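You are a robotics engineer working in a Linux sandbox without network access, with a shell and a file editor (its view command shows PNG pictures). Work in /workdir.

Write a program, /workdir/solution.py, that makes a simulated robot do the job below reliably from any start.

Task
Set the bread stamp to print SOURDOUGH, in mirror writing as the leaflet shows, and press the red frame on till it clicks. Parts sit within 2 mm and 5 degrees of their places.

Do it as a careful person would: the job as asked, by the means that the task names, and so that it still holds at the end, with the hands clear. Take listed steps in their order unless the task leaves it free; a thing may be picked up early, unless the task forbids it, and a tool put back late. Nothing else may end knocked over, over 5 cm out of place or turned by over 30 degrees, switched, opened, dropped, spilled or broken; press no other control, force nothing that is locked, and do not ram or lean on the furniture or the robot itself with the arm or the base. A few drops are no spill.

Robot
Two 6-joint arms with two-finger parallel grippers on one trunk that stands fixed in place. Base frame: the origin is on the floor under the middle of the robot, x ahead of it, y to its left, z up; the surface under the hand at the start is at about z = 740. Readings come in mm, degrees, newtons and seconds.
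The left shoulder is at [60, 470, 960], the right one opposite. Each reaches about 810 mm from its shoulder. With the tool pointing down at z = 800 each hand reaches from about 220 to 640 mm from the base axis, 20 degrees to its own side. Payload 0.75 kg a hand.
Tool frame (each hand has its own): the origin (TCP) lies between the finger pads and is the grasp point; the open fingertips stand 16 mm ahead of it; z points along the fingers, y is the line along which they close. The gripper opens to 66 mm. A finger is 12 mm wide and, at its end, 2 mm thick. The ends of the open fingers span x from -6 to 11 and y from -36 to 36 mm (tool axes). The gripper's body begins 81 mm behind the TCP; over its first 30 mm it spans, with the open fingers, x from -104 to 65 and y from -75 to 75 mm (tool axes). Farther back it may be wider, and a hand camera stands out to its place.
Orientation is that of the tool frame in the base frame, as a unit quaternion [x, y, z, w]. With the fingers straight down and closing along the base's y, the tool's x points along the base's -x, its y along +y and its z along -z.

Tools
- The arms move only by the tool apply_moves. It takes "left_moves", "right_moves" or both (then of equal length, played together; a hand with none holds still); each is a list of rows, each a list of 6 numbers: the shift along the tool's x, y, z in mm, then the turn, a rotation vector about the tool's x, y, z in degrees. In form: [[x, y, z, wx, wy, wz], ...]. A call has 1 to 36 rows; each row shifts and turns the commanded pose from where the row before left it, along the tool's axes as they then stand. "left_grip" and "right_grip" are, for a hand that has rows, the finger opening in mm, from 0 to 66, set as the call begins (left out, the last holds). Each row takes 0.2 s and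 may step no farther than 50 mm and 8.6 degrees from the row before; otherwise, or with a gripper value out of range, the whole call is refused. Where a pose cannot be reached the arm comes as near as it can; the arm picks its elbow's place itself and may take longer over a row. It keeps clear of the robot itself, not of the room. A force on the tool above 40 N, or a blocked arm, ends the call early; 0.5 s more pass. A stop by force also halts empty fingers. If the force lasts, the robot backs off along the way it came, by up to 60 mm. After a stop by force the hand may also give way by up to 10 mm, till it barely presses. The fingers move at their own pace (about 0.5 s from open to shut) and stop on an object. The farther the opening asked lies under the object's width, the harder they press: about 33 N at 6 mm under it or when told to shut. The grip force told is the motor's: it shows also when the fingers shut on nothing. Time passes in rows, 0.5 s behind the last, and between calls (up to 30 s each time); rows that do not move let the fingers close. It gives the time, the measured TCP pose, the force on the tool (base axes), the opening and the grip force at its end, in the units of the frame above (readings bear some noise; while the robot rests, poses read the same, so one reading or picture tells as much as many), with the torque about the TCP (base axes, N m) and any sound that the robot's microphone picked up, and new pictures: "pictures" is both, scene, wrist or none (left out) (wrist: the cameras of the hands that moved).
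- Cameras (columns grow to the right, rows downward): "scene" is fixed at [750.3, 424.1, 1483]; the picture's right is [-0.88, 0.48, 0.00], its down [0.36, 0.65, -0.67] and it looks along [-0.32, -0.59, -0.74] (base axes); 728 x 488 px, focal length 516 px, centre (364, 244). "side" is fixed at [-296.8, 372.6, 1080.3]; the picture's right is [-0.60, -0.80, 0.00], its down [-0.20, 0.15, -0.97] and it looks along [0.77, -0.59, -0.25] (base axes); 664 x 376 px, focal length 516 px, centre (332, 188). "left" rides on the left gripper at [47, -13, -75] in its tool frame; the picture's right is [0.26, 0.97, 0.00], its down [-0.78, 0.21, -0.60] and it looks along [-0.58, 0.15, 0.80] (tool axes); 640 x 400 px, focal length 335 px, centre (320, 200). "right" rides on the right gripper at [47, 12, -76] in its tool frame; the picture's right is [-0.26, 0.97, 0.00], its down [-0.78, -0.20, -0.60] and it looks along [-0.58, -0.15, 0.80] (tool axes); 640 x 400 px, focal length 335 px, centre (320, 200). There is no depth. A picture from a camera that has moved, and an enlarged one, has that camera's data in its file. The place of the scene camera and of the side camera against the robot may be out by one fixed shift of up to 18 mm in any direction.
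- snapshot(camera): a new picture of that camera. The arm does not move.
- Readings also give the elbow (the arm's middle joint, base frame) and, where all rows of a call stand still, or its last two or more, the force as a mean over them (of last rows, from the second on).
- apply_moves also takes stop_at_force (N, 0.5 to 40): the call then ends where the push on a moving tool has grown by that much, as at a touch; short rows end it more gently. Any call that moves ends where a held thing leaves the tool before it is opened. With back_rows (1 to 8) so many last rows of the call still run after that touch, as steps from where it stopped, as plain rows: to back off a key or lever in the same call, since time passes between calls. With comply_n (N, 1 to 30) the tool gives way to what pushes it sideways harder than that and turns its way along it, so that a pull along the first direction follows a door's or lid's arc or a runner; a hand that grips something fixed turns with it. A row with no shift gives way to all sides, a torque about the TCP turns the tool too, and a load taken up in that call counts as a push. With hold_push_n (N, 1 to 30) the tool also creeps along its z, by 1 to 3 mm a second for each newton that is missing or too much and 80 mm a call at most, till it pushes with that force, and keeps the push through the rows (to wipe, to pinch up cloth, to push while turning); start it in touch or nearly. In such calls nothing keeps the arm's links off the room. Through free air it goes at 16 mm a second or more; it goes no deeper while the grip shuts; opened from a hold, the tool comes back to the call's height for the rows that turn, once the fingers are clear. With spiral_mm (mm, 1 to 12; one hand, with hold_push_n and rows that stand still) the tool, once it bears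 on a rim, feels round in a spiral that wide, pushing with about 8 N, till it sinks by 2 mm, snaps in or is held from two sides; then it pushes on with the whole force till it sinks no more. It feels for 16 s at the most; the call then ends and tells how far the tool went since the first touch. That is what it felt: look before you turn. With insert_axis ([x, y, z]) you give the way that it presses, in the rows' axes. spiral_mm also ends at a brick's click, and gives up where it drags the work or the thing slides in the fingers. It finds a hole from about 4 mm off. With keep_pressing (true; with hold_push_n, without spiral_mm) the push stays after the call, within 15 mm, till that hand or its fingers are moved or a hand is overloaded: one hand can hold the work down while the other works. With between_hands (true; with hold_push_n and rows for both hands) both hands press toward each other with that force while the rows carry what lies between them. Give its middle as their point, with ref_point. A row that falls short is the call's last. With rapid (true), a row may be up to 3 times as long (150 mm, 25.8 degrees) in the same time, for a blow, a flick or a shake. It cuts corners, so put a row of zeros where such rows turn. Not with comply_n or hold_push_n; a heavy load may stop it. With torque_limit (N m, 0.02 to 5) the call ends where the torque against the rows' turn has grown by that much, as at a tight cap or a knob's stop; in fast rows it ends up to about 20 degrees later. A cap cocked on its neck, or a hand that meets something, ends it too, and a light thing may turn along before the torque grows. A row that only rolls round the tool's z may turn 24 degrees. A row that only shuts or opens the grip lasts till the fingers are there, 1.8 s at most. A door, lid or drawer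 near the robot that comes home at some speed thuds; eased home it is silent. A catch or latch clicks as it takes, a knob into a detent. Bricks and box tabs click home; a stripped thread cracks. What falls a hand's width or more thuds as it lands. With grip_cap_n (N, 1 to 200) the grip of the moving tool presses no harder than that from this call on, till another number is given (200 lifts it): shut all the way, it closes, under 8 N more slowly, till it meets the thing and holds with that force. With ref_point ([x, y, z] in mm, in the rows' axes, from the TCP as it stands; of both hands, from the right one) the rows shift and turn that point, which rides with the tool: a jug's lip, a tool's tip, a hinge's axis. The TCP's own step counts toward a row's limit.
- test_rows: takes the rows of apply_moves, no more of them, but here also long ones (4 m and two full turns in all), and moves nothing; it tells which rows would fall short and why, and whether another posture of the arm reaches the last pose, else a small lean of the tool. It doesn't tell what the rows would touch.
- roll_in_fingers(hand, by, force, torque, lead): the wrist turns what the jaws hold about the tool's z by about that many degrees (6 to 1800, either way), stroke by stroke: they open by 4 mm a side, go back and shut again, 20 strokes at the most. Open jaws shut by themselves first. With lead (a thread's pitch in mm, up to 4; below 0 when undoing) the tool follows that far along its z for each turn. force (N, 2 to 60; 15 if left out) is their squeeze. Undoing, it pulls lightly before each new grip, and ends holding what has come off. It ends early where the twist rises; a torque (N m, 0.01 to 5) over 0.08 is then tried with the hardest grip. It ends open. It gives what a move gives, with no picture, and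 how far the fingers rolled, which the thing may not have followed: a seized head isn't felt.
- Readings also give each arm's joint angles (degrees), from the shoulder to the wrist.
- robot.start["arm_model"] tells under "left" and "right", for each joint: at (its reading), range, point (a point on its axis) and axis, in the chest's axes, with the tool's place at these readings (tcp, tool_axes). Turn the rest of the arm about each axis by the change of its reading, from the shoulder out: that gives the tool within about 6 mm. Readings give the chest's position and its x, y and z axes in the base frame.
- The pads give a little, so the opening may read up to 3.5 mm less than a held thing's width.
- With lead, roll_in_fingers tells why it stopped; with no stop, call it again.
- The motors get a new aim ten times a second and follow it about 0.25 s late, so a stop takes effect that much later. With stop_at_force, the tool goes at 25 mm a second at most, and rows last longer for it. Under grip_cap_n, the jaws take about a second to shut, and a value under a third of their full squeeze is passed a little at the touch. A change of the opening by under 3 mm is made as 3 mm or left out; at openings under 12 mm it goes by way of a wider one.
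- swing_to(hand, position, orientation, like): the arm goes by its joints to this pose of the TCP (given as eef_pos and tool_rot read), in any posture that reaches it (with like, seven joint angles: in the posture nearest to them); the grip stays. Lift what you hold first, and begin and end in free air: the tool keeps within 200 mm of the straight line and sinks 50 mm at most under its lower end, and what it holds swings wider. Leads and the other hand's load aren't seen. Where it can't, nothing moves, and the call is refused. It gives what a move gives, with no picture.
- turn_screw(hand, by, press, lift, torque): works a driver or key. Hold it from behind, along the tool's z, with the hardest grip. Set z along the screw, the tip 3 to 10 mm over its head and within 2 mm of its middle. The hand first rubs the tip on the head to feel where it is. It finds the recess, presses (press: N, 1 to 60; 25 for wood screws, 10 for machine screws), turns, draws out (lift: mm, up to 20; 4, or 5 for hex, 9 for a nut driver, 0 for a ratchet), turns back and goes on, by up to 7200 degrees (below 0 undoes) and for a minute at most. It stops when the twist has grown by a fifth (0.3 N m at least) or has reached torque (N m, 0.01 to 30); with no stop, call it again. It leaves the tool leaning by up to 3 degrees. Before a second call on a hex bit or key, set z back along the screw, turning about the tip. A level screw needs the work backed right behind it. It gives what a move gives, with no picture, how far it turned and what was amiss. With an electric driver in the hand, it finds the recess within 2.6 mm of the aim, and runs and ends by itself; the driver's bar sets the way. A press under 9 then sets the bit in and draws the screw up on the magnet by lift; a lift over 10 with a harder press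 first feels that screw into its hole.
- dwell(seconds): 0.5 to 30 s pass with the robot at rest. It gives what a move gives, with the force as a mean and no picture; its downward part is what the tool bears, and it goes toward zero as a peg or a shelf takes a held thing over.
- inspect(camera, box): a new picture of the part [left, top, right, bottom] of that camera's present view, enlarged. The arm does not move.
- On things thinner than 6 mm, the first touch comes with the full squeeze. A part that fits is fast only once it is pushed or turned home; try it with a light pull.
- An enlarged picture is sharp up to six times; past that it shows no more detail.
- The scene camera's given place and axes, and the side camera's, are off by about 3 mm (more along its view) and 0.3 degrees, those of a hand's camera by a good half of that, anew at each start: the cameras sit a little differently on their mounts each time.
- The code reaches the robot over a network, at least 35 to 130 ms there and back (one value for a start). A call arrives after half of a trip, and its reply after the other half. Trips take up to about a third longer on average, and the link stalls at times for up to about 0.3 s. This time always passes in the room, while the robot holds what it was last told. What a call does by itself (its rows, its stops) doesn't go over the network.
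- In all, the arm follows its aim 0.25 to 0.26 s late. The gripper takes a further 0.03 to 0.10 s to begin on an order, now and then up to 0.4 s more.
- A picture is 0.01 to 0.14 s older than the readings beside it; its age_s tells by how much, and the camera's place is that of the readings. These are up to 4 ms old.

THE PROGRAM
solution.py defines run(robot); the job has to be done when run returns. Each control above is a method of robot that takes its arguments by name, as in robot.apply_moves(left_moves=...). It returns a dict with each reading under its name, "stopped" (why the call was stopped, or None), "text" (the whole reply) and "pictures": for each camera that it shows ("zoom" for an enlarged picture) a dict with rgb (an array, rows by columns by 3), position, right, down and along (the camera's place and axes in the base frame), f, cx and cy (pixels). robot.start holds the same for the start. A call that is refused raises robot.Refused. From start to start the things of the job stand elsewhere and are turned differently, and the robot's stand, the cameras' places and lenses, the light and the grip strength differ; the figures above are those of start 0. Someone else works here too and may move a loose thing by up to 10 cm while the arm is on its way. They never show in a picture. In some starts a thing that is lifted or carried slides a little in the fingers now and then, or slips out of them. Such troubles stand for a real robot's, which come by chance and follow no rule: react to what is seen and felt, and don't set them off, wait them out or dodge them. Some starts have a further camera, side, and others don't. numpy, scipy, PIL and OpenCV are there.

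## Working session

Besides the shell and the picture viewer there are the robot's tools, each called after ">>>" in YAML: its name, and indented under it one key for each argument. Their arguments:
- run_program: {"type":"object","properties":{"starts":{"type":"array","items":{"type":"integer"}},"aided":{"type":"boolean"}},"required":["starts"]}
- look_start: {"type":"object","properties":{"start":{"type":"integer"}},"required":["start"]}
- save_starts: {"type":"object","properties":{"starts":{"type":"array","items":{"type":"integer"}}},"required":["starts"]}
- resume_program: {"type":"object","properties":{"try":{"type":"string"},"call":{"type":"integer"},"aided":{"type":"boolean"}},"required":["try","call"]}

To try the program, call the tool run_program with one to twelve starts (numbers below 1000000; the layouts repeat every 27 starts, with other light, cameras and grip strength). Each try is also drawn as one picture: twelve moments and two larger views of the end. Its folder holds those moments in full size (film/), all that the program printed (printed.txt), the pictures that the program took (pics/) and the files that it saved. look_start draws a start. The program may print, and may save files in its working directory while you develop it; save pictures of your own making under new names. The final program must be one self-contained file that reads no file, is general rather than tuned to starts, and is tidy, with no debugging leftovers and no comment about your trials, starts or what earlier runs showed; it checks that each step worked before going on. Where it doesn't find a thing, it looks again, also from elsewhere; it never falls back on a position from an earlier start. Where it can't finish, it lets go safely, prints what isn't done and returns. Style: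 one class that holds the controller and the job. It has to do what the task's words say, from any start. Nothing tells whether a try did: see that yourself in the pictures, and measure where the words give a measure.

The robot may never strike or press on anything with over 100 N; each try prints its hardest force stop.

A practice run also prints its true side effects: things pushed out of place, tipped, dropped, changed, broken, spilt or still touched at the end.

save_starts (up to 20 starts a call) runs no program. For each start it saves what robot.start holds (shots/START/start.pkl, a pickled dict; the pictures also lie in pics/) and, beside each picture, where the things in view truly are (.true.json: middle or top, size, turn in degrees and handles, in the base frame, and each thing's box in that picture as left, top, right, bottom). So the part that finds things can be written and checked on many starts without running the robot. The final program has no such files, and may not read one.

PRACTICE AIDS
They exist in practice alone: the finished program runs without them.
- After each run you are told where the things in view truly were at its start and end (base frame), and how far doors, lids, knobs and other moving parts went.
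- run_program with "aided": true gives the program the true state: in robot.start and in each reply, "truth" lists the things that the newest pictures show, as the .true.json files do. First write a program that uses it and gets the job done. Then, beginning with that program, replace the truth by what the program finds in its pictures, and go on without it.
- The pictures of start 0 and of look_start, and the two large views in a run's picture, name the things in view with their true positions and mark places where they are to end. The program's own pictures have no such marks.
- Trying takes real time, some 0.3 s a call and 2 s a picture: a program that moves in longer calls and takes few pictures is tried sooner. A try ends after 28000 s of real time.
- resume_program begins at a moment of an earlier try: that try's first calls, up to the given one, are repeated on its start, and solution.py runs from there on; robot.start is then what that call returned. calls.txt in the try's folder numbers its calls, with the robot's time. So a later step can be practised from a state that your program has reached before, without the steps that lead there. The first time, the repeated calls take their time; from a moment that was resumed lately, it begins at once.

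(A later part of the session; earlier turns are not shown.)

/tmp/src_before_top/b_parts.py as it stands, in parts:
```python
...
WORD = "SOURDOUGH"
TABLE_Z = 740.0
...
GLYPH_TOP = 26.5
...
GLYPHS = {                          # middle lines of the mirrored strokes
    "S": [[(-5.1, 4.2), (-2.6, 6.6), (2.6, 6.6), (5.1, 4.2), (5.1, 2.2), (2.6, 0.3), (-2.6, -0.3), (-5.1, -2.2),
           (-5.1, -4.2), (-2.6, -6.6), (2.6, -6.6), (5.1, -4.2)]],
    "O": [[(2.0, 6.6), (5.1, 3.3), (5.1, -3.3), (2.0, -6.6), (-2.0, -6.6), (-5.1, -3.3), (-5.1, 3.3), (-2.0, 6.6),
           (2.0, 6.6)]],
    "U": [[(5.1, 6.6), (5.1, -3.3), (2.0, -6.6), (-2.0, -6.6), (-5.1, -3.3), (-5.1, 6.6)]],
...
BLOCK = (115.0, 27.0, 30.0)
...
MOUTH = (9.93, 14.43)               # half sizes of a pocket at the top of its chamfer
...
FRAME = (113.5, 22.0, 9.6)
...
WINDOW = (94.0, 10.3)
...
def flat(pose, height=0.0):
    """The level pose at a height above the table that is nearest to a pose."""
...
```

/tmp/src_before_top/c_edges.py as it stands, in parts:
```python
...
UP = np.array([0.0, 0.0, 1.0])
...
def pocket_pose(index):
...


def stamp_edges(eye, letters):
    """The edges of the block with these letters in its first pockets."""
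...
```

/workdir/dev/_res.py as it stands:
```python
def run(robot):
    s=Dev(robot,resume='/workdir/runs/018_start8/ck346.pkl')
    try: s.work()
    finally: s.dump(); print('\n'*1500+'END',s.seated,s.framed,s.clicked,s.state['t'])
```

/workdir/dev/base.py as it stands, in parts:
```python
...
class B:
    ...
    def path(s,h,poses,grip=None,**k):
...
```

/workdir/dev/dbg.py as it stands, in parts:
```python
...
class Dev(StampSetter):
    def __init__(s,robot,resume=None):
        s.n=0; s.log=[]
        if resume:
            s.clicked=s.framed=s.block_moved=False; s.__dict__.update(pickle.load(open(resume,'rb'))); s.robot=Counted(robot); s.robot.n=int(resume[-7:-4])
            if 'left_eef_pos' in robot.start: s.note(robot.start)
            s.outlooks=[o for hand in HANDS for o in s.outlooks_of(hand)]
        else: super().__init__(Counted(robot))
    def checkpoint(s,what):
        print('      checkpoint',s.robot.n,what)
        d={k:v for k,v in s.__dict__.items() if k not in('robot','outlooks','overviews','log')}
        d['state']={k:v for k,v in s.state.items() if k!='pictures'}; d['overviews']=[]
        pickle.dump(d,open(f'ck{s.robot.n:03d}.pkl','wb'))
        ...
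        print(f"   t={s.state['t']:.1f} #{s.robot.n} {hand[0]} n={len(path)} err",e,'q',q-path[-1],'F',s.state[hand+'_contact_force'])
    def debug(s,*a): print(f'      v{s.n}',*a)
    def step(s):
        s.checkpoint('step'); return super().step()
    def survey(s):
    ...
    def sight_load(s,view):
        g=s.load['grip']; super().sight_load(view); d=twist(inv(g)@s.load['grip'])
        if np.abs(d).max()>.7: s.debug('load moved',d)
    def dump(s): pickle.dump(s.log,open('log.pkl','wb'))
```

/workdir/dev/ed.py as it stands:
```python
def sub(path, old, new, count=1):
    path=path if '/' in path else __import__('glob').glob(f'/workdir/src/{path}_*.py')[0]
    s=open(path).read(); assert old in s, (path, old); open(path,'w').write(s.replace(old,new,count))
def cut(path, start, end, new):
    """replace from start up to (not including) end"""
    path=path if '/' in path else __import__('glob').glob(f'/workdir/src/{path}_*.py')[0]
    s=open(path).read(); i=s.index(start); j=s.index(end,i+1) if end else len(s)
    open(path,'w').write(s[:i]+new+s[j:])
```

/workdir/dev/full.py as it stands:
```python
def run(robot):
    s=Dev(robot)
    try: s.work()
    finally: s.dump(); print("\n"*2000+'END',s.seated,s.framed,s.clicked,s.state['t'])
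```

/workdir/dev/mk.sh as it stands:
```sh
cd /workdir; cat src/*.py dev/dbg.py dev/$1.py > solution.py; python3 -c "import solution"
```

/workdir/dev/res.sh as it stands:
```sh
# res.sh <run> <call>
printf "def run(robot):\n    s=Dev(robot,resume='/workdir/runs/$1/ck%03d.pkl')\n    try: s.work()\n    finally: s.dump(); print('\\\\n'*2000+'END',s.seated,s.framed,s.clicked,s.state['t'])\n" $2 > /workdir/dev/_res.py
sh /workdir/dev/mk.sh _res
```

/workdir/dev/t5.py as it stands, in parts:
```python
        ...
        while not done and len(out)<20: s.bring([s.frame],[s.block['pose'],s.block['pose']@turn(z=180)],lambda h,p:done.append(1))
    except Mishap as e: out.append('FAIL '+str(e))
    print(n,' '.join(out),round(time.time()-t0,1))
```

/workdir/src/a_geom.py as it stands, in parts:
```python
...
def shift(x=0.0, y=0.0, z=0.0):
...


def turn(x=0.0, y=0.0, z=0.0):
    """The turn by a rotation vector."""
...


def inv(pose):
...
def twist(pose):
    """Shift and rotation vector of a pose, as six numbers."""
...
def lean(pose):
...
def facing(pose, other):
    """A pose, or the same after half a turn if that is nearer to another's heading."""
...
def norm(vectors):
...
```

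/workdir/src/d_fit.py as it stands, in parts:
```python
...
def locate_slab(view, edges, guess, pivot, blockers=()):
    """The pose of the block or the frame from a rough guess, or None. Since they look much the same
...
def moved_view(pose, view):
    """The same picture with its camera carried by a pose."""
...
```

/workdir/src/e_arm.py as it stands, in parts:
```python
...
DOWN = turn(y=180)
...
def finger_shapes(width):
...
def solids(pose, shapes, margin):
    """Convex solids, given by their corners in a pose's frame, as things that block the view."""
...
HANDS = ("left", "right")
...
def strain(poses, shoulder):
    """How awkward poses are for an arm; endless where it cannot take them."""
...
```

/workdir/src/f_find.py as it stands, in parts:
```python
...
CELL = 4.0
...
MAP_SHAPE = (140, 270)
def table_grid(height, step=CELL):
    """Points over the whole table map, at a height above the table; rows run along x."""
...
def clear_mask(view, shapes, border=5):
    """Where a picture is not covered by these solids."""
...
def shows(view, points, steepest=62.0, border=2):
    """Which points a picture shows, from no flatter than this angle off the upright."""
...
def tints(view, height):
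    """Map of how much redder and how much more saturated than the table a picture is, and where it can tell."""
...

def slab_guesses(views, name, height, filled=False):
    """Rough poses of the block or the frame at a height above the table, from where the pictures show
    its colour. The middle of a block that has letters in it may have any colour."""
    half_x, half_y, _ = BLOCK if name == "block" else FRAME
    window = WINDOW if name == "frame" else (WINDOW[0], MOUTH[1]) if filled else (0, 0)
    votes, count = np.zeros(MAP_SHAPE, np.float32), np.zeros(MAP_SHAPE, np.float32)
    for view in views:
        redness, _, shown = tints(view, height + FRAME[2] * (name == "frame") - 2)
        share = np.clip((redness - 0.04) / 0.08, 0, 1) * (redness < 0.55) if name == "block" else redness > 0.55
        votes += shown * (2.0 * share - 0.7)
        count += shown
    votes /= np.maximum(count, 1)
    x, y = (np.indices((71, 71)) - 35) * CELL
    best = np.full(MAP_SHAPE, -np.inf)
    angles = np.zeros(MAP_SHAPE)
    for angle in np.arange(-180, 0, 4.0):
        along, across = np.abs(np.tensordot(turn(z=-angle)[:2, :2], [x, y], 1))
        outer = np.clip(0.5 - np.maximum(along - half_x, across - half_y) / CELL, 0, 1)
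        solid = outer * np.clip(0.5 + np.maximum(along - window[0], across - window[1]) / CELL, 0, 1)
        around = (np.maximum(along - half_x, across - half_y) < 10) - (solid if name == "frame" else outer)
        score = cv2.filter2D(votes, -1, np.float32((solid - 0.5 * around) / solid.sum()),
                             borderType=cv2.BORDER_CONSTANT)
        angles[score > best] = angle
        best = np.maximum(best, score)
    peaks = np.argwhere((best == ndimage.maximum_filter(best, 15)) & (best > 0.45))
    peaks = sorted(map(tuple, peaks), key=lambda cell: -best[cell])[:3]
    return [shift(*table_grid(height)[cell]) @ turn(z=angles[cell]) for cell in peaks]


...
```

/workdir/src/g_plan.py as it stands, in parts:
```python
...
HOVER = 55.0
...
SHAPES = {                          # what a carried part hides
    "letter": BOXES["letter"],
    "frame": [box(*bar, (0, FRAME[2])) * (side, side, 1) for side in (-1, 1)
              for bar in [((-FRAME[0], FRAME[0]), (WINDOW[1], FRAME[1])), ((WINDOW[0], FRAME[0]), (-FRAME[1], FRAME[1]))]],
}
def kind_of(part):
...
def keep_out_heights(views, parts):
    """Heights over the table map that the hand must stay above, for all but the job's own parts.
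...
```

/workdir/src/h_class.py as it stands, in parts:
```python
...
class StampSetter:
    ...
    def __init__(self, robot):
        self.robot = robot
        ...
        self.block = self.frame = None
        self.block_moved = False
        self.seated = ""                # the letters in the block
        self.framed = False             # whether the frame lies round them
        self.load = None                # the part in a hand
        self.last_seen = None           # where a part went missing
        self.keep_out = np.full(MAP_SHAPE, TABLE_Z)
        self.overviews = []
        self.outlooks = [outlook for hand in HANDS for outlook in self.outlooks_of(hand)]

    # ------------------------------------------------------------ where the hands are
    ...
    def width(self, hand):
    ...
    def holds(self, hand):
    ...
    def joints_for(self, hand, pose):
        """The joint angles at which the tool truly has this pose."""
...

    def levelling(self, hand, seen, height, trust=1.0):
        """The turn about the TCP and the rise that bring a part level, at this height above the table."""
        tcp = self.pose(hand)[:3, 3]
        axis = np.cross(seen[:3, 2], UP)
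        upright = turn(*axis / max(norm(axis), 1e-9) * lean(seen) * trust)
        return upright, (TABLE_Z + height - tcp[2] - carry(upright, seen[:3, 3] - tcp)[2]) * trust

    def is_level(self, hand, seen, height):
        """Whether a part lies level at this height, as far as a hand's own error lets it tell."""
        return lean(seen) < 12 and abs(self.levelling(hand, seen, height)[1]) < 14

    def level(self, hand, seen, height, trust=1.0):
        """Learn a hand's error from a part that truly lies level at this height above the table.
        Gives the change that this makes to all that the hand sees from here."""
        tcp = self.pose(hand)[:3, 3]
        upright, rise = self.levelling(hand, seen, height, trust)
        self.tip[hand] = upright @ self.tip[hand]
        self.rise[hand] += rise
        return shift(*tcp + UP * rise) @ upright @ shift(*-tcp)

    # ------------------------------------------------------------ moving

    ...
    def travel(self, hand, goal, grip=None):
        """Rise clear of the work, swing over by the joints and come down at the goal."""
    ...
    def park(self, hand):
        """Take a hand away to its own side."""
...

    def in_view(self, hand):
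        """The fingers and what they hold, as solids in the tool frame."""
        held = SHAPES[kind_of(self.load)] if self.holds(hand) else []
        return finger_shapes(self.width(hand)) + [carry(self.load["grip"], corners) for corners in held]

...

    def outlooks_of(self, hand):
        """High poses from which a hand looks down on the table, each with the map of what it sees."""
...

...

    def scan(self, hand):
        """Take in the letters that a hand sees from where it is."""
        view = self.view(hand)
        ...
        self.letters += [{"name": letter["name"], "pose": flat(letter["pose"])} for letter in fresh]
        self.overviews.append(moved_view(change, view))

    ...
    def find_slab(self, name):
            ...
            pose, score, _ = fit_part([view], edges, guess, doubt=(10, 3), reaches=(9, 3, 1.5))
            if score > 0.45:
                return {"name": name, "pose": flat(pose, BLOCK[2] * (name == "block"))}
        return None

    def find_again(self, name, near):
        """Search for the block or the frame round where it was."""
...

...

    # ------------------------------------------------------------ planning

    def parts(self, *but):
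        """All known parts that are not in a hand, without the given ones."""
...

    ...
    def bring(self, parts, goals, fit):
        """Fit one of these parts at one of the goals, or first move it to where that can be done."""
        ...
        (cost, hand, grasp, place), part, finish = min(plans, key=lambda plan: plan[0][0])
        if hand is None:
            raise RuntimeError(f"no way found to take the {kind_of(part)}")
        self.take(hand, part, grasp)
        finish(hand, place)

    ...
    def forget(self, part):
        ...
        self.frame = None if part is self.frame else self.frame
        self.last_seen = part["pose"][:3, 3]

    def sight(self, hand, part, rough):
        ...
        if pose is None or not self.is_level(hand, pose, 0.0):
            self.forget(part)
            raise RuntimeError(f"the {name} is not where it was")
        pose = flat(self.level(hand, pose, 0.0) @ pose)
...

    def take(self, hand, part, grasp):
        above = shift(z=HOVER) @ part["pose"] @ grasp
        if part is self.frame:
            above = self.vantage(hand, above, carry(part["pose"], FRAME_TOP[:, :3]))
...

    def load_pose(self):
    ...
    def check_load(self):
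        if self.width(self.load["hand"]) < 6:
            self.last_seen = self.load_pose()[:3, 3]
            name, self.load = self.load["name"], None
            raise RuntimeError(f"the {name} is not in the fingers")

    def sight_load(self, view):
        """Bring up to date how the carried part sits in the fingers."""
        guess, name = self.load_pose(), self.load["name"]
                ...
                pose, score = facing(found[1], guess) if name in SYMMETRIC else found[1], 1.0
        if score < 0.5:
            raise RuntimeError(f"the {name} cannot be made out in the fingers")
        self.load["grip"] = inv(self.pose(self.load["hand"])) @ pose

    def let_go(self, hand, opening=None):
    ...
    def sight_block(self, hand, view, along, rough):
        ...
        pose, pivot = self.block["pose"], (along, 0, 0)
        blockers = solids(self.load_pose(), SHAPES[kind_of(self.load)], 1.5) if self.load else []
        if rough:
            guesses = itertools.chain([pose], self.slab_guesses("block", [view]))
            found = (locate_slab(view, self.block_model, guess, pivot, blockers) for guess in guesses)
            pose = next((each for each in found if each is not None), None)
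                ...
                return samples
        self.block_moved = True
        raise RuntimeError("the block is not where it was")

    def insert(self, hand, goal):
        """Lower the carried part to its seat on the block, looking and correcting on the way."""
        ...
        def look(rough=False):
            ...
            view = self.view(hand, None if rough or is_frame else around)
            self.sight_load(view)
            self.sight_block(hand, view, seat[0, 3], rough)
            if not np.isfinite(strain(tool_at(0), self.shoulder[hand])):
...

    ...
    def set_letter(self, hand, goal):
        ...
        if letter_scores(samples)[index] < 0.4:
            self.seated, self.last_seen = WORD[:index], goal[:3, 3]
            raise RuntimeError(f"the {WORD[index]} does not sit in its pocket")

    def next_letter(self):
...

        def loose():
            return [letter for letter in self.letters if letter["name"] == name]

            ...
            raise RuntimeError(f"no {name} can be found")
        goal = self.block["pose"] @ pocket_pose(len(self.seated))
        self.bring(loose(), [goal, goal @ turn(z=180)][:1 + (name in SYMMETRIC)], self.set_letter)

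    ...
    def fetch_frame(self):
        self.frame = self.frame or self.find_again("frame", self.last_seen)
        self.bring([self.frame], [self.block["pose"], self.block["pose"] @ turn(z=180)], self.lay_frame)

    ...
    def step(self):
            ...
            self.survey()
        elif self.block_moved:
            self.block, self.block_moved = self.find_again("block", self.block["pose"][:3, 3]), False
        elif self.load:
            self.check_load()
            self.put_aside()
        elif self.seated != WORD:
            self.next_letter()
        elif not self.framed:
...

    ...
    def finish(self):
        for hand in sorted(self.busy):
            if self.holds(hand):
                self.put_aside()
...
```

View /tmp/a.png

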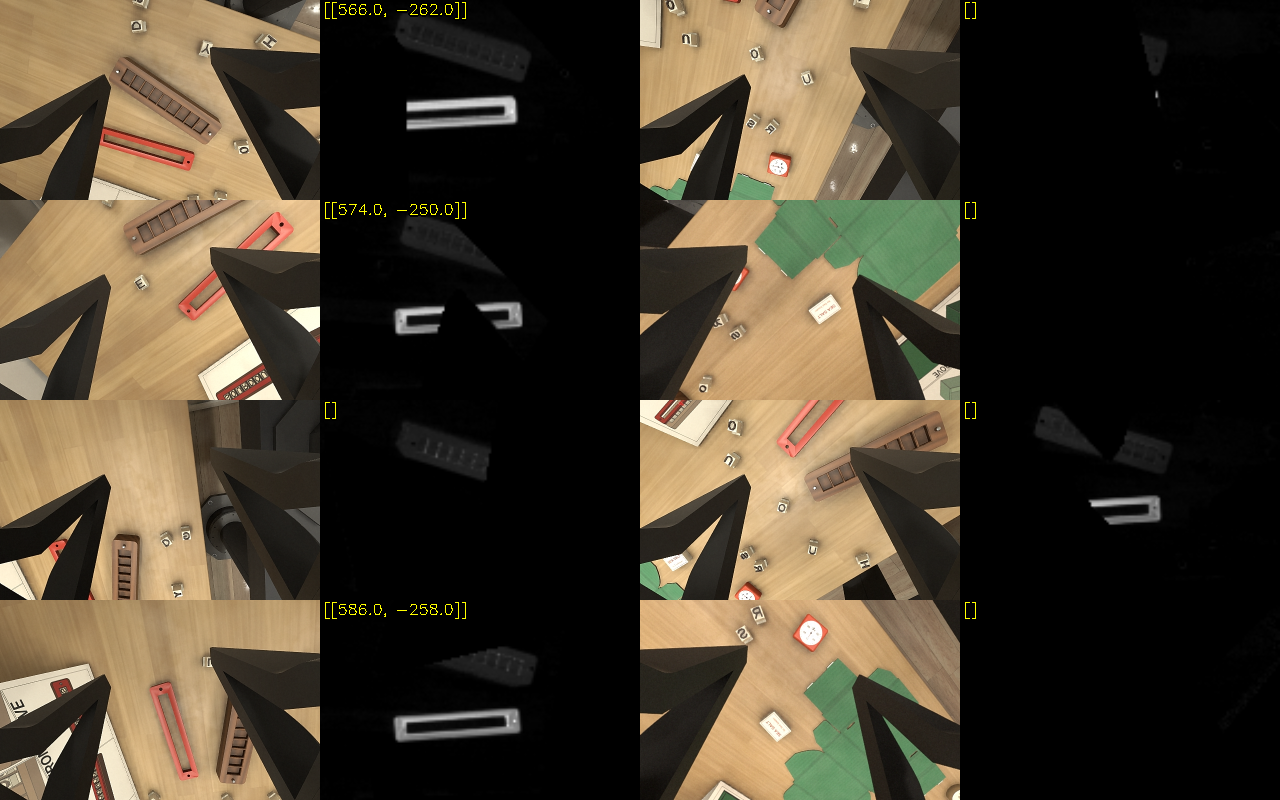

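```bash
cd /workdir; cat > /tmp/e4.py <<'E'
import sys; sys.path.insert(0,'/workdir/dev')
from ed import *
cut('f','def slab_guesses','    x, y = (np.indices((71','''def slab_guesses(view, name, height, filled=False):
    """Rough poses of the block or the frame at a height above the table, from where a picture shows
    its colour. The middle of a block that has letters in it may have any colour."""
    half_x, half_y, _ = BLOCK if name == "block" else FRAME
    window = WINDOW if name == "frame" else (WINDOW[0], MOUTH[1]) if filled else (0, 0)
    redness, _, shown = tints(view, height + FRAME[2] * (name == "frame") - 2)
    share = np.clip((redness - 0.04) / 0.08, 0, 1) * (redness < 0.55) if name == "block" else redness > 0.55
    votes = np.float32(shown * (2.0 * share - 0.7))
''')
sub('h','''        self.block_moved = False
''','')
sub('h','''        self.last_seen = None           # where a part went missing
        self.keep_out = np.full(MAP_SHAPE, TABLE_Z)
        self.overviews = []
        self.outlooks = [outlook for hand in HANDS for outlook in self.outlooks_of(hand)]
''','''        self.missing = None             # a part that was not where it should be
        self.keep_out = np.full(MAP_SHAPE, TABLE_Z)
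''')
sub('h','''    def in_view(self, hand):
        """The fingers and what they hold, as solids in the tool frame."""
        held = SHAPES[kind_of(self.load)] if self.holds(hand) else []
        return finger_shapes(self.width(hand)) +''','''    def in_view(self, hand, opening=None):
        """The fingers and what they hold, as solids in the tool frame."""
        held = SHAPES[kind_of(self.load)] if self.holds(hand) else []
        return finger_shapes(opening or self.width(hand)) +''')
cut('h','    def outlooks_of','    def scan','''    def outlooks(self, hand):
        """High poses from which a hand looks down on the table: (hand, pose, opening, map of what it sees)."""
        opening = None if self.holds(hand) else 66
        camera = {**self.camera[hand], "clear": clear_mask(self.camera[hand], self.in_view(hand, opening), 20)}
        points = table_grid(GLYPH_TOP, 4 * CELL)
        for x, y, angle in itertools.product(range(300, 561, 65), range(-480, 321, 80), range(0, 360, 30)):
            pose = shift(x, y, TABLE_Z + 240) @ turn(z=angle) @ DOWN @ turn(y=22)
            if strain(pose, self.shoulder[hand]) < 0.2:
                yield hand, pose, opening, shows(moved_view(pose, camera), points, 45, 25)

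    def look_around(self, near=None, most=14):
        """Look over the table, first near a place and where it has not been seen. Yields the hand,
        its picture and the share of the table that has been seen."""
        outlooks = [outlook for hand in HANDS for outlook in self.outlooks(hand)]
        points = table_grid(0.0, 4 * CELL)
        interest = np.where((points[..., 0] < 670) & (np.abs(points[..., 1] + 160) < 390), 1.0, 0.2)
        if near is not None:
            interest *= 0.002 + np.exp(-(norm(points[..., :2] - near[:2]) / 130) ** 4)
        whole = interest.sum()

        def worth(outlook):
            hand, pose, _, sees = outlook
            swing = np.abs(self.joints_for(hand, pose) - self.joints_for(hand, self.pose(hand))).max()
            return interest[sees].sum() / (1 + swing / 500 + 0.3 * (hand not in self.busy))

        for _ in range(most):
            hand, pose, opening, sees = outlooks.pop(np.argmax([worth(outlook) for outlook in outlooks]))
            self.travel(hand, pose, opening)
            interest[sees] *= 0.05 if near is None else 0.2
            yield hand, self.scan(hand), 1 - interest.sum() / whole

''')
sub('h','''"""Take in the letters that a hand sees from where it is."""''','''"""Take in the letters that a hand sees from where it is. Gives its picture."""''')
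cut('h','        self.overviews.append(moved_view(change, view))','    # ------------------------------------------------------------ planning','''        return moved_view(change, view)

    def block_model(self, eye):
        return stamp_edges(eye, self.seated)

    def blockers(self):
        return solids(self.load_pose(), SHAPES[kind_of(self.load)], 1.5) if self.load else []

    def block_guesses(self, view):
        """Rough poses of the block, which keeps the way round that it had."""
        guesses = slab_guesses(view, "frame" if self.framed else "block", BLOCK[2], bool(self.seated))
        return [facing(guess, self.block["pose"]) if self.block else guess for guess in guesses]

    def find_slab(self, hand, view, name):
        """The block or the frame in a picture from high up, or None."""
        edges, height = (self.block_model, BLOCK[2]) if name == "block" else (frame_edges, 0.0)
        for guess in self.block_guesses(view) if name == "block" else slab_guesses(view, name, height):
            pose = locate_slab(view, edges, guess, (0, 0, 0), self.blockers())
            if pose is not None and self.is_level(hand, pose, height):
                return {"name": name, "pose": flat(self.levelling(hand, pose, height) @ pose, height)}
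        return None

    def loose(self, name):
        return [letter for letter in self.letters if letter["name"] == name]

    def seek(self, name, near=None):
        """Search till the block, the frame or one more of a letter has turned up."""
        known = len(self.loose(name))
        for hand, view, _ in self.look_around(near):
            found = None if name in GLYPHS else self.find_slab(hand, view, name)
            self.block = found if found and name == "block" else self.block
            self.frame = found if found and name == "frame" else self.frame
            if found or len(self.loose(name)) > known:
                return
        raise RuntimeError(f"the {name} cannot be found")

    def survey(self):
        views = []
        for hand, view, covered in self.look_around():
            views.append(view)
            self.block = self.block or self.find_slab(hand, view, "block")
            self.frame = self.frame or self.find_slab(hand, view, "frame")
            if covered > 0.85 and self.block and self.frame and all(
                    len(self.loose(name)) >= WORD.count(name) for name in WORD):
                break
        self.debug("survey", views)
        self.keep_out = keep_out_heights(views, self.parts())
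        if self.block is None:
            raise RuntimeError("the block cannot be found")

''')
cut('h','    def levelling','    # ------------------------------------------------------------ moving','''    def levelling(self, hand, seen, height, trust=1.0):
        """The turn about the TCP and the rise that bring a part level, at this height above the table."""
        tcp = self.pose(hand)[:3, 3]
        axis = np.cross(seen[:3, 2], UP)
        upright = shift(*tcp) @ turn(*axis / max(norm(axis), 1e-9) * lean(seen) * trust) @ shift(*-tcp)
        return shift(z=(TABLE_Z + height - (upright @ seen)[2, 3]) * trust) @ upright

    def is_level(self, hand, seen, height):
        """Whether a part lies level at this height, as far as a hand's own error lets it tell."""
        tool = self.pose(hand)
        return lean(seen) < 12 and abs((self.levelling(hand, seen, height) @ tool - tool)[2, 3]) < 14

    def level(self, hand, seen, height, trust=1.0):
        """Learn a hand's error from a part that truly lies level at this height above the table.
        Gives the change that this makes to all that the hand sees from here."""
        tool, change = self.pose(hand), self.levelling(hand, seen, height, trust)
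        self.tip[hand] = turn(*twist(change)[3:]) @ self.tip[hand]
        self.rise[hand] += (change @ tool - tool)[2, 3]
        return change

''')
sub('h','''        if hand is None:
            raise''','''        if hand is None:
            self.lose(part)
            raise''')
sub('h','''        self.last_seen = part["pose"][:3, 3]
''','''
    def lose(self, part):
        self.forget(part)
        self.missing = part
''')
sub('h','''            self.forget(part)
            raise RuntimeError(f"the {name} is not where''','''            self.lose(part)
            raise RuntimeError(f"the {name} is not where''')
sub('h','''        above = shift(z=HOVER) @ part["pose"] @ grasp
''','''        above = part["pose"] @ shift(z=HOVER * (1 + grasp[2, 2])) @ grasp @ shift(z=-HOVER)
''')
sub('h','''            self.last_seen = self.load_pose()[:3, 3]
            name, self.load = self.load["name"], None
            raise RuntimeError(f"the {name} is not in the fingers")''','''            self.missing, self.load = {"name": self.load["name"], "pose": self.load_pose()}, None
            raise RuntimeError(f"the {self.missing['name']} is not in the fingers")''')
sub('h','''"""Bring up to date how the carried part sits in the fingers."""''','''"""Bring up to date how the carried part sits in the fingers. Tells whether it could be made out."""''')
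sub('h','''        if score < 0.5:
            raise RuntimeError(f"the {name} cannot be made out in the fingers")
        self.load["grip"] = inv(self.pose(self.load["hand"])) @ pose
''','''        if score > 0.45:
            self.load["grip"] = inv(self.pose(self.load["hand"])) @ pose
        return score > 0.45
''')
sub('h','''            self.sight_load(view)
''','''            if not self.sight_load(view):
                raise RuntimeError(f"the {self.load['name']} cannot be made out in the fingers")
''')
sub('h','''        blockers = solids(self.load_pose(), SHAPES[kind_of(self.load)], 1.5) if self.load else []
        if rough:
            guesses = itertools.chain([pose], self.slab_guesses("block", [view]))
''','''        blockers = self.blockers()
        if rough:
            guesses = [pose] + self.block_guesses(view)
''')
sub('h','''        self.block_moved = True
''','''        self.missing = self.block
''')
sub('h','''            self.seated, self.last_seen = WORD[:index], goal[:3, 3]
''','''            self.seated, self.missing = WORD[:index], {"name": WORD[index], "pose": goal}
''')
cut('h','''
        def loose():''','''        goal = self.block["pose"] @ pocket_pose(len''','''        if not self.loose(name):
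            self.seek(name)
''')
sub('h','self.bring(loose(), ','self.bring(self.loose(name), ')
sub('h','''        self.frame = self.frame or self.find_again("frame", self.last_seen)
''','''        if self.frame is None:
            self.seek("frame")
''')
sub('h','''        elif self.block_moved:
            self.block, self.block_moved = self.find_again("block", self.block["pose"][:3, 3]), False
''','''        elif self.missing:
            part, self.missing = self.missing, None
            self.seek(part["name"], part["pose"][:3, 3])
''')
cut('h','''        for hand in sorted(self.busy):
            if self.holds''','''        if self.seated != WORD:
            print''','''        for action in [self.put_aside] * bool(self.load) + [lambda: self.park(HANDS[0]), lambda: self.park(HANDS[1])]:
            try:
                action()
            except (RuntimeError, self.robot.Refused) as trouble:
                print("Setback:", trouble)
''')
sub('/workdir/dev/dbg.py',"s.clicked=s.framed=s.block_moved=False;","s.clicked=s.framed=False; s.missing=None;")
sub('/workdir/dev/dbg.py',"            s.outlooks=[o for hand in HANDS for o in s.outlooks_of(hand)]\n","")
sub('/workdir/dev/dbg.py',"; d['overviews']=[]","")
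sub('/workdir/dev/dbg.py',"    def debug(s,*a): print(f'      v{s.n}',*a)","""    def debug(s,*a):
        if a[0]=='survey': s.overviews=a[1]
        else: print(f'      v{s.n}',*a)""")
sub('/workdir/dev/dbg.py',"g=s.load['grip']; super().sight_load(view); d=","g=s.load['grip']; r=super().sight_load(view); d=")
sub('/workdir/dev/dbg.py',"s.debug('load moved',d)","s.debug('load moved',d)\n        return r")
E
python3 /tmp/e4.py; sh dev/res.sh 022_start6 386; sed -i 's/except Mishap/except RuntimeError/' dev/t5.py; OMP_NUM_THREADS=1 python3 dev/t5.py
```

```text
0 Sl0> Sr10 Or0 Ur0 Rr0 Dl21> Dr5 Or0 Ur5 Gr5 Hl0> Hr15 framer25@20 2.6
1 Sl7> Sr0 Or0 Ur0 Rr5 Dr20 Or5 Ur10 Gr7> Gr15 Hl15 framer15@18 1.2
2 Sl0> Sr0 Or0 Ur0 Rl0> Rr0 Dr0 Or0 Ur5 Gr0 Hr10 framer20@-19 1.2
3 Sr0 Or20 Ur0 Rr0 Dr0 Or30 Ul0> Ur0 Gr0 Hr5 framer14@104> framer0@-0 2.1
4 Sr21> Sr0 Or5 Ur0 Rr0 Dr0 Or25 Ur5 Gr5 Hr0 framer25@20 1.3
5 Sl42> Sr5 Or5 Ur5 Rl0> Rr5 Dr5 Ol28> Or5 Ur5 Gr0 Hr5 framer25@-20 2.6
6 Sl0> Sr5 Or0 Ur10 Rr0 Dr0 Ol35> Or5 Ul0> Ur10 Gr15 Hl20 framer14@-104> framer0@-0 2.2
7 Sl42> Sr10 Or15 Ur0 Rr0 Dr5 Ol0> Or10 Ur15 Gr0 Hr5 framer28@-41> framer0@-0 1.8
8 Sr5 Ol0 Ur15 Rl25 Dr7> Dl0 Ol35> Ol0 Ur7> Ul0 Gr7> Gl0 Hl15 framer25@-20 2.2
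9 Sr0 Or5 Ur5 Rr0 Dr0 Ol0> Or0 Ul30 Gr10 Hr15 framer10@17 1.1
10 Sr0 Or0 Ur0 Rr0 Dr5 Or10 Ul7> Ur10 Gr7> Gr20 Hr25 framer25@20 1.8
11 Sl0> Sr5 Or5 Ur0 Rl0> Rr0 Dr5 Or35> Or0 Ur35> Ur0 Gr5 Hr0 framer0@-0 2.1
12 Sl0> Sr5 Or0 Ur0 Rl0> Rr0 Dl0> Dr0 Or15 Ur10 Gr15 Hr20 framer21@58> framer0@-0 2.2
13 Sr5 Or0 Ur5 Rr15 Dr0 Ol21> Or0 Ur15 Gr5 Hl25 framel0@-0> framer10@17 1.4
14 Sr0 Or0 Ur0 Rl0> Rr5 Dr0 Ol21> Or5 Ur5 Gr0 Hr0 framer15@18 1.3
15 Sl14> Sr0 Or5 Ur0 Rr0 Dr0 Or20 Ur0 Gr5 Hr10 framer14@104> framer5@1 1.3
16 Sl35> Sr0 Or25 Ur0 Rr0 Dr0 Ol0> Or10 Ur0 Gr5 Hl30 framer20@-19 2.9
17 Sr0 Or0 Ur0 Rl0> Rr0 Dr5 Or10 Ul30 Gr15 Hr20 framer20@-19 0.6
18 Sr0 Or0 Ur0 Rl0> Rr0 Dr0 Ol14> Or0 Ul0> Ur5 Gl0> Gr10 Hr20 framer0@-0 2.2
19 Sr0 Or0 Ur5 Rl7> Rr0 Dr5 Ol0> Or0 Ul28> Ur0 Gr0 Hr5 framer0@-0 1.4
20 Sr0 Or0 Ur0 Rr10 Dr0 Ol0> Or0 Ur0 Gr5 Hr28> Hr5 framer5@-16 1.0
21 Sr5 Or0 Ur0 Rr5 Dr10 Ol0> Or15 Ul0> Ur20 Gr7> Gr25 Hr30 framer28@77> framer10@-2 2.7
22 Sl28> Sr5 Or0 Ur0 Rr0 Dr42> Dr0 Ol0> Or5 Ur5 Gr10 Hr10 framer10@-17 1.5
23 Sr35> Sr0 Or0 Ur0 Rl28> Rr0 Dr0 Or10 Ur5 Gr10 Hl14> Hr15 framer10@17 1.6
24 Sr0 Or0 Ur0 Rl0> Rr0 Dr15 Or20 Ur0 Gr0 Hr25 framer25@-20 0.6
25 Sr10 Or0 Ur10 Rr5 Dr0 Or20 Ul0> Ur10 Gr0 Hr0 framel28@-59> framer15@18 1.7
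26 Sr0 Or5 Ur0 Rr30 Dr0 Ol7> Or0 Ur5 Gr0 Hr30 framer0@-0 1.0
```

>>> resume_program:
  try: "022_start6"
  call: 386

```text
start 6: the program ran to its end; ended at 648 s after 59 calls; force stops 0; side effects: none; picture: runs/023_start6/film.png
truly, at the start (base frame, mm): bread stamp block middle [474.0, -91.0, 758.0], turned -89.0 degrees; letter s block middle [395.0, 174.0, 753.0], turned -93.0 degrees; letter o block middle [397.0, -63.0, 753.0], turned 172.0 degrees; letter u block middle [325.0, -398.0, 753.0], turned -113.0 degrees; letter r block middle [365.0, -168.0, 753.0], turned -177.0 degrees; letter d block middle [339.0, -57.0, 753.0], turned -40.0 degrees; letter o block middle [625.0, 84.0, 753.0], turned -179.0 degrees; letter u block middle [413.0, 61.0, 753.0], turned -51.0 degrees; letter g block middle [342.0, -235.0, 753.0], turned 38.0 degrees; letter h block middle [302.0, 175.0, 753.0], turned 58.0 degrees; stamp frame middle [586.0, -164.0, 745.0], turned 106.0 degrees; letter e block middle [482.0, -285.0, 753.0], turned -98.0 degrees; thermometer middle [362.0, 255.0, 748.0], turned -82.0 degrees; letter y block middle [327.0, -105.0, 753.0], turned -85.0 degrees; green mailer right inner wall middle [402.0, 353.0, 741.0], turned to 0.0 degrees (shut 90.0, open 0.0); green mailer right wall top middle [402.0, 385.0, 741.0], turned to 0.0 degrees (shut 90.0, open 0.0)
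truly, at the end (base frame, mm): bread stamp block middle [471.0, -90.0, 758.0], turned -89.0 degrees; letter s block middle [472.0, -174.0, 774.0], turned 91.0 degrees; letter o block middle [472.0, -153.0, 774.0], turned 91.0 degrees; letter u block middle [472.0, -132.0, 774.0], turned -89.0 degrees; letter r block middle [471.0, -111.0, 774.0], turned -89.0 degrees; letter d block middle [471.0, -90.0, 774.0], turned -89.0 degrees; letter o block middle [470.0, -69.0, 774.0], turned 91.0 degrees; letter u block middle [470.0, -48.0, 774.0], turned -89.0 degrees; letter g block middle [470.0, -27.0, 774.0], turned -89.0 degrees; letter h block middle [469.0, -6.0, 774.0], turned 91.0 degrees; stamp frame middle [471.0, -90.0, 774.0], turned 91.0 degrees; green mailer right front ear middle [320.0, 426.0, 741.0], turned to -0.0 degrees (shut 90.0, open 0.0); green mailer right outer wall middle [402.0, 417.0, 741.0], turned to -0.0 degrees (shut 90.0, open 0.0); green mailer right wall top middle [402.0, 385.0, 741.0], turned to 0.0 degrees (shut 90.0, open 0.0); green mailer right inner wall middle [402.0, 353.0, 741.0], turned to 0.0 degrees (shut 90.0, open 0.0); green mailer middle [402.0, 540.0, 741.0], turned -90.0 degrees
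truly, parts that move: green mailer right inner wall turns from 90 (shut) to 0 (open) degrees: 0 at the start, 0 to 0 on the way, 0 at the end; green mailer right wall top turns from 90 (shut) to 0 (open) degrees: 0 at the start, 0 to 0 on the way, 0 at the end; green mailer right front ear turns from 90 (shut) to 0 (open) degrees: -0 at the start, -0 to -0 on the way, -0 at the end; green mailer right outer wall turns from 90 (shut) to 0 (open) degrees: -0 at the start, -0 to -0 on the way, -0 at the end; green mailer right back ear turns from 90 (shut) to 0 (open) degrees: 0 at the start, 0 to 0 on the way, 0 at the end
439 ['heard: snap'] None {}
      v156 pressed 25 [0.38 2.58 4.02] [-11.32, -10.94, 19.46]
   t=641.3 #441 r n=5 err [-1.6 -1.1  0.1] q [ 0.03 -0.51  0.94 -0.01 -0.44 -0.03] F [2.4, 1.2, -6.1]
   t=643.7 #443 l n=3 err [ 0.8  -0.19 -1.46] q [ 0.01  0.28  0.03 -0.03 -0.18  0.04] F [5.3, -0.7, 1.7]
   t=648.4 #445 r n=14 err [ 1.   -0.79 -0.82] q [-0.3   0.4  -0.2   0.12  0.11  0.07] F [4.3, 1.6, -0.4]
Done: the stamp prints SOURDOUGH, and the frame has clicked home.



















































































































































































































































































































































































































































































































































































































































































































































































































































































































































































































































































































































































































































































































































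




























































































































































































































































































































































































































































































































































































































































































































END SOURDOUGH True True 648.4
```

```bash
cd /workdir; sed -i 's/"\\n"\*2000/"\\n"*2600/' dev/full.py; sed -i 's/\*2000/*2600/' dev/res.sh; cat dev/full.py; sh dev/mk.sh full
```

```text
def run(robot):
    s=Dev(robot)
    try: s.work()
    finally: s.dump(); print("\n"*2600+'END',s.seated,s.framed,s.clicked,s.state['t'])
```

>>> run_program:
  starts: [39,40,41,42,43,44,45,46]

```text
start 39: the program ran to its end; ended at 772 s after 469 calls; force stops 0; side effects: none; picture: runs/024_start39/film.png
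truly, at the start (base frame, mm): bread stamp block middle [466.0, -85.0, 758.0], turned -84.0 degrees; letter s block middle [451.0, 145.0, 753.0], turned 44.0 degrees; letter o block middle [291.0, 99.0, 753.0], turned -76.0 degrees; letter u block middle [378.0, -84.0, 753.0], turned -121.0 degrees; letter r block middle [406.0, 74.0, 753.0], turned 134.0 degrees; letter d block middle [395.0, 151.0, 753.0], turned 22.0 degrees; letter o block middle [366.0, -38.0, 753.0], turned 128.0 degrees; letter u block middle [340.0, -196.0, 753.0], turned 9.0 degrees; letter g block middle [460.0, -415.0, 753.0], turned 44.0 degrees; letter h block middle [384.0, -167.0, 753.0], turned -15.0 degrees; stamp frame middle [602.0, -160.0, 745.0], turned -84.0 degrees; letter e block middle [482.0, -285.0, 753.0], turned -98.0 degrees; letter y block middle [327.0, -105.0, 753.0], turned -85.0 degrees; thermometer middle [362.0, 255.0, 748.0], turned -82.0 degrees
truly, at the end (base frame, mm): bread stamp block middle [465.0, -79.0, 758.0], turned -86.0 degrees; letter s block middle [472.0, -162.0, 774.0], turned -86.0 degrees; letter o block middle [464.0, -58.0, 774.0], turned -86.0 degrees; letter u block middle [468.0, -120.0, 774.0], turned -85.0 degrees; letter r block middle [467.0, -99.0, 774.0], turned -86.0 degrees; letter d block middle [465.0, -78.0, 774.0], turned -86.0 degrees; letter o block middle [470.0, -141.0, 774.0], turned -85.0 degrees; letter u block middle [462.0, -37.0, 774.0], turned -85.0 degrees; letter g block middle [460.0, -16.0, 774.0], turned -86.0 degrees; letter h block middle [459.0, 5.0, 774.0], turned 94.0 degrees; stamp frame middle [465.0, -79.0, 774.0], turned -86.0 degrees; green mailer right front ear middle [320.0, 426.0, 741.0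], turned to -0.0 degrees (shut 90.0, open 0.0); green mailer right outer wall middle [402.0, 417.0, 741.0], turned to -0.0 degrees (shut 90.0, open 0.0); green mailer right wall top middle [402.0, 385.0, 741.0], turned to 0.0 degrees (shut 90.0, open 0.0); green mailer right inner wall middle [402.0, 353.0, 741.0], turned to 0.0 degrees (shut 90.0, open 0.0); green mailer front wall middle [319.0, 540.0, 741.0], turned to 0.0 degrees (shut 90.0, open 0.0)
truly, parts that move: green mailer right front ear turns from 90 (shut) to 0 (open) degrees: -0 at the start, -0 to -0 on the way, -0 at the end; green mailer right outer wall turns from 90 (shut) to 0 (open) degrees: -0 at the start, -0 to -0 on the way, -0 at the end; green mailer right wall top turns from 90 (shut) to 0 (open) degrees: 0 at the start, 0 to 0 on the way, 0 at the end; green mailer right inner wall turns from 90 (shut) to 0 (open) degrees: 0 at the start, 0 to 0 on the way, 0 at the end; green mailer front wall turns from 90 (shut) to 0 (open) degrees: 0 at the start, 0 to 0 on the way, 0 at the end
































































































































































































































































































































































































































































































































































































































































































































































































































































































































































































































































































































































































































































































































































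





































































































































































































































































































































































































































































































































































































































































































































































































































































































































































































































































































































































































END SOURDOUGH True True 771.8

start 40: the program ran to its end; ended at 581 s after 399 calls; force stops 0; side effects: none; picture: runs/024_start40/film.png
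truly, at the start (base frame, mm): bread stamp block middle [464.0, -111.0, 758.0], turned -90.0 degrees; letter s block middle [289.0, 61.0, 753.0], turned -66.0 degrees; letter o block middle [584.0, -327.0, 753.0], turned -119.0 degrees; letter u block middle [315.0, -293.0, 753.0], turned -130.0 degrees; letter r block middle [550.0, -102.0, 753.0], turned 82.0 degrees; letter d block middle [540.0, -179.0, 753.0], turned -57.0 degrees; letter o block middle [538.0, 54.0, 753.0], turned -52.0 degrees; letter u block middle [376.0, 52.0, 753.0], turned -146.0 degrees; letter g block middle [319.0, -48.0, 753.0], turned 71.0 degrees; letter h block middle [350.0, 187.0, 753.0], turned -26.0 degrees; stamp frame middle [442.0, 192.0, 745.0], turned 91.0 degrees; letter y block middle [327.0, -105.0, 753.0], turned -85.0 degrees; letter e block middle [482.0, -285.0, 753.0], turned -98.0 degrees; thermometer middle [362.0, 255.0, 748.0], turned -82.0 degrees; green mailer right inner wall middle [401.0, 354.0, 741.0], turned to 0.0 degrees (shut 90.0, open 0.0); salt box middle [537.0, 330.0, 748.0], turned -98.0 degrees
truly, at the end (base frame, mm): bread stamp block middle [467.0, -109.0, 758.0], turned -90.0 degrees; letter s block middle [467.0, -193.0, 774.0], turned 90.0 degrees; letter o block middle [467.0, -171.0, 774.0], turned 90.0 degrees; letter u block middle [467.0, -150.0, 774.0], turned -90.0 degrees; letter r block middle [467.0, -129.0, 774.0], turned -90.0 degrees; letter d block middle [467.0, -108.0, 774.0], turned -90.0 degrees; letter o block middle [467.0, -88.0, 774.0], turned 90.0 degrees; letter u block middle [467.0, -67.0, 774.0], turned -90.0 degrees; letter g block middle [467.0, -46.0, 774.0], turned -90.0 degrees; letter h block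 middle [467.0, -25.0, 774.0], turned 90.0 degrees; stamp frame middle [467.0, -109.0, 774.0], turned -90.0 degrees; green mailer right front ear middle [320.0, 427.0, 741.0], turned to -0.0 degrees (shut 90.0, open 0.0); green mailer right outer wall middle [401.0, 418.0, 741.0], turned to -0.0 degrees (shut 90.0, open 0.0); green mailer right wall top middle [401.0, 385.0, 741.0], turned to 0.0 degrees (shut 90.0, open 0.0); green mailer right inner wall middle [401.0, 354.0, 741.0], turned to 0.0 degrees (shut 90.0, open 0.0); green mailer front wall middle [319.0, 540.0, 741.0], turned to 0.0 degrees (shut 90.0, open 0.0)
truly, parts that move: green mailer right inner wall turns from 90 (shut) to 0 (open) degrees: 0 at the start, 0 to 0 on the way, 0 at the end; green mailer right front ear turns from 90 (shut) to 0 (open) degrees: -0 at the start, -0 to -0 on the way, -0 at the end; green mailer right outer wall turns from 90 (shut) to 0 (open) degrees: -0 at the start, -0 to -0 on the way, -0 at the end; green mailer right wall top turns from 90 (shut) to 0 (open) degrees: 0 at the start, 0 to 0 on the way, 0 at the end; green mailer front wall turns from 90 (shut) to 0 (open) degrees: 0 at the start, 0 to 0 on the way, 0 at the end



















































































































































































































































































































































































































































































































































































































































































































































































































































































































































































































































































































































































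


















































































































































































































































































































































































































































































































































































































































































































































































































































































































































































































































































































































































































































































































































































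END SOURDOUGH True True 580.9

start 41: the program ran to its end; ended at 596 s after 406 calls; force stops 0; side effects: none; picture: runs/024_start41/film.png
truly, at the start (base frame, mm): bread stamp block middle [467.0, -214.0, 758.0], turned -83.0 degrees; letter s block middle [308.0, -155.0, 753.0], turned -153.0 degrees; letter o block middle [346.0, -254.0, 753.0], turned -32.0 degrees; letter u block middle [398.0, -437.0, 753.0], turned 34.0 degrees; letter r block middle [441.0, 62.0, 753.0], turned 2.0 degrees; letter d block middle [489.0, -534.0, 753.0], turned -156.0 degrees; letter o block middle [510.0, 39.0, 753.0], turned -79.0 degrees; letter u block middle [287.0, -342.0, 753.0], turned 113.0 degrees; letter g block middle [374.0, -160.0, 753.0], turned -23.0 degrees; letter h block middle [333.0, -69.0, 753.0], turned -62.0 degrees; stamp frame middle [559.0, -116.0, 745.0], turned -93.0 degrees; letter y block middle [327.0, -205.0, 753.0], turned -85.0 degrees; letter e block middle [482.0, -385.0, 753.0], turned -98.0 degrees; thermometer middle [362.0, 155.0, 748.0], turned -82.0 degrees; green mailer right inner wall middle [402.0, 253.0, 741.0], turned to 0.0 degrees (shut 90.0, open 0.0); green mailer right wall top middle [402.0, 285.0, 741.0], turned to 0.0 degrees (shut 90.0, open 0.0)
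truly, at the end (base frame, mm): bread stamp block middle [473.0, -211.0, 758.0], turned -84.0 degrees; letter s block middle [481.0, -294.0, 774.0], turned 96.0 degrees; letter o block middle [479.0, -273.0, 774.0], turned 96.0 degrees; letter u block middle [477.0, -252.0, 774.0], turned -84.0 degrees; letter r block middle [475.0, -231.0, 774.0], turned -84.0 degrees; letter d block middle [473.0, -211.0, 774.0], turned -84.0 degrees; letter o block middle [471.0, -190.0, 774.0], turned 96.0 degrees; letter u block middle [468.0, -169.0, 774.0], turned -84.0 degrees; letter g block middle [466.0, -148.0, 774.0], turned -84.0 degrees; letter h block middle [464.0, -127.0, 774.0], turned 96.0 degrees; stamp frame middle [473.0, -211.0, 774.0], turned -84.0 degrees; green mailer middle [402.0, 440.0, 741.0], turned -90.0 degrees; green mailer right front ear middle [320.0, 326.0, 741.0], turned to -0.0 degrees (shut 90.0, open 0.0); green mailer right outer wall middle [402.0, 317.0, 741.0], turned to -0.0 degrees (shut 90.0, open 0.0); letter e block middle [482.0, -385.0, 753.0], turned -98.0 degrees; green mailer right wall top middle [402.0, 285.0, 741.0], turned to 0.0 degrees (shut 90.0, open 0.0)
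truly, parts that move: green mailer right inner wall turns from 90 (shut) to 0 (open) degrees: 0 at the start, 0 to 0 on the way, 0 at the end; green mailer right wall top turns from 90 (shut) to 0 (open) degrees: 0 at the start, 0 to 0 on the way, 0 at the end; green mailer front wall turns from 90 (shut) to 0 (open) degrees: 0 at the start, 0 to 0 on the way, 0 at the end; green mailer right front ear turns from 90 (shut) to 0 (open) degrees: -0 at the start, -0 to -0 on the way, -0 at the end; green mailer right outer wall turns from 90 (shut) to 0 (open) degrees: -0 at the start, -0 to -0 on the way, -0 at the end; green mailer right back ear turns from 90 (shut) to 0 (open) degrees: 0 at the start, 0 to 0 on the way, 0 at the end






















































































































































































































































































































































































































































































































































































































































































































































































































































































































































































































































































































































































































































































































































































































































































































































































































































































































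















































































































































































































































































































































































































































































































































































































































































































































































































































END SOURDOUGH True True 596.1

start 42: the program ran to its end; ended at 787 s after 540 calls; force stops 0; side effects: none; picture: runs/024_start42/film.png
truly, at the start (base frame, mm): bread stamp block middle [481.0, -130.0, 758.0], turned -85.0 degrees; letter s block middle [481.0, 27.0, 753.0], turned 129.0 degrees; letter o block middle [600.0, -291.0, 753.0], turned 152.0 degrees; letter u block middle [409.0, -301.0, 753.0], turned 175.0 degrees; letter r block middle [355.0, -190.0, 753.0], turned 94.0 degrees; letter d block middle [277.0, -195.0, 753.0], turned -74.0 degrees; letter o block middle [335.0, 106.0, 753.0], turned 66.0 degrees; letter u block middle [402.0, -217.0, 753.0], turned 159.0 degrees; letter g block middle [357.0, -225.0, 753.0], turned -88.0 degrees; letter h block middle [386.0, -53.0, 753.0], turned 96.0 degrees; stamp frame middle [578.0, -76.0, 745.0], turned -82.0 degrees; letter e block middle [482.0, -335.0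, 753.0], turned -98.0 degrees; letter y block middle [327.0, -155.0, 753.0], turned -85.0 degrees; thermometer middle [362.0, 205.0, 748.0], turned -82.0 degrees; green mailer right inner wall middle [402.0, 303.0, 741.0], turned to 0.0 degrees (shut 90.0, open 0.0); green mailer right wall top middle [402.0, 335.0, 741.0], turned to 0.0 degrees (shut 90.0, open 0.0)
truly, at the end (base frame, mm): bread stamp block middle [478.0, -130.0, 758.0], turned -86.0 degrees; letter s block middle [484.0, -214.0, 774.0], turned 94.0 degrees; letter o block middle [483.0, -193.0, 774.0], turned -86.0 degrees; letter u block middle [481.0, -172.0, 774.0], turned -86.0 degrees; letter r block middle [480.0, -151.0, 774.0], turned -86.0 degrees; letter d block middle [478.0, -130.0, 774.0], turned -86.0 degrees; letter o block middle [477.0, -109.0, 774.0], turned 94.0 degrees; letter u block middle [475.0, -89.0, 774.0], turned -86.0 degrees; letter g block middle [474.0, -68.0, 774.0], turned -86.0 degrees; letter h block middle [472.0, -46.0, 774.0], turned 95.0 degrees; stamp frame middle [578.0, -76.0, 745.0], turned -82.0 degrees; green mailer right front ear middle [320.0, 376.0, 741.0], turned to -0.0 degrees (shut 90.0, open 0.0); green mailer front wall middle [319.0, 490.0, 741.0], turned to 0.0 degrees (shut 90.0, open 0.0); green mailer right outer wall middle [402.0, 367.0, 741.0], turned to -0.0 degrees (shut 90.0, open 0.0); green mailer middle [402.0, 490.0, 741.0], turned -90.0 degrees; green mailer right wall top middle [402.0, 335.0, 741.0], turned to 0.0 degrees (shut 90.0, open 0.0)
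truly, parts that move: green mailer right inner wall turns from 90 (shut) to 0 (open) degrees: 0 at the start, 0 to 0 on the way, 0 at the end; green mailer right wall top turns from 90 (shut) to 0 (open) degrees: 0 at the start, 0 to 0 on the way, 0 at the end; green mailer right front ear turns from 90 (shut) to 0 (open) degrees: -0 at the start, -0 to -0 on the way, -0 at the end; green mailer front wall turns from 90 (shut) to 0 (open) degrees: 0 at the start, 0 to 0 on the way, 0 at the end; green mailer right outer wall turns from 90 (shut) to 0 (open) degrees: -0 at the start, -0 to -0 on the way, -0 at the end













































































































































































































































































































































































































































































































































































































































































































































































































































































































































































































































































































































































































































































































































































































































































































































































































































































































































































































































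






















































































































































































































































































































































































































































































































































































































































































































END SOURDOUGH False False 787.4

start 43: the program ran to its end; ended at 609 s after 409 calls; force stops 1, the hardest at 40 N; side effects: none; picture: runs/024_start43/film.png
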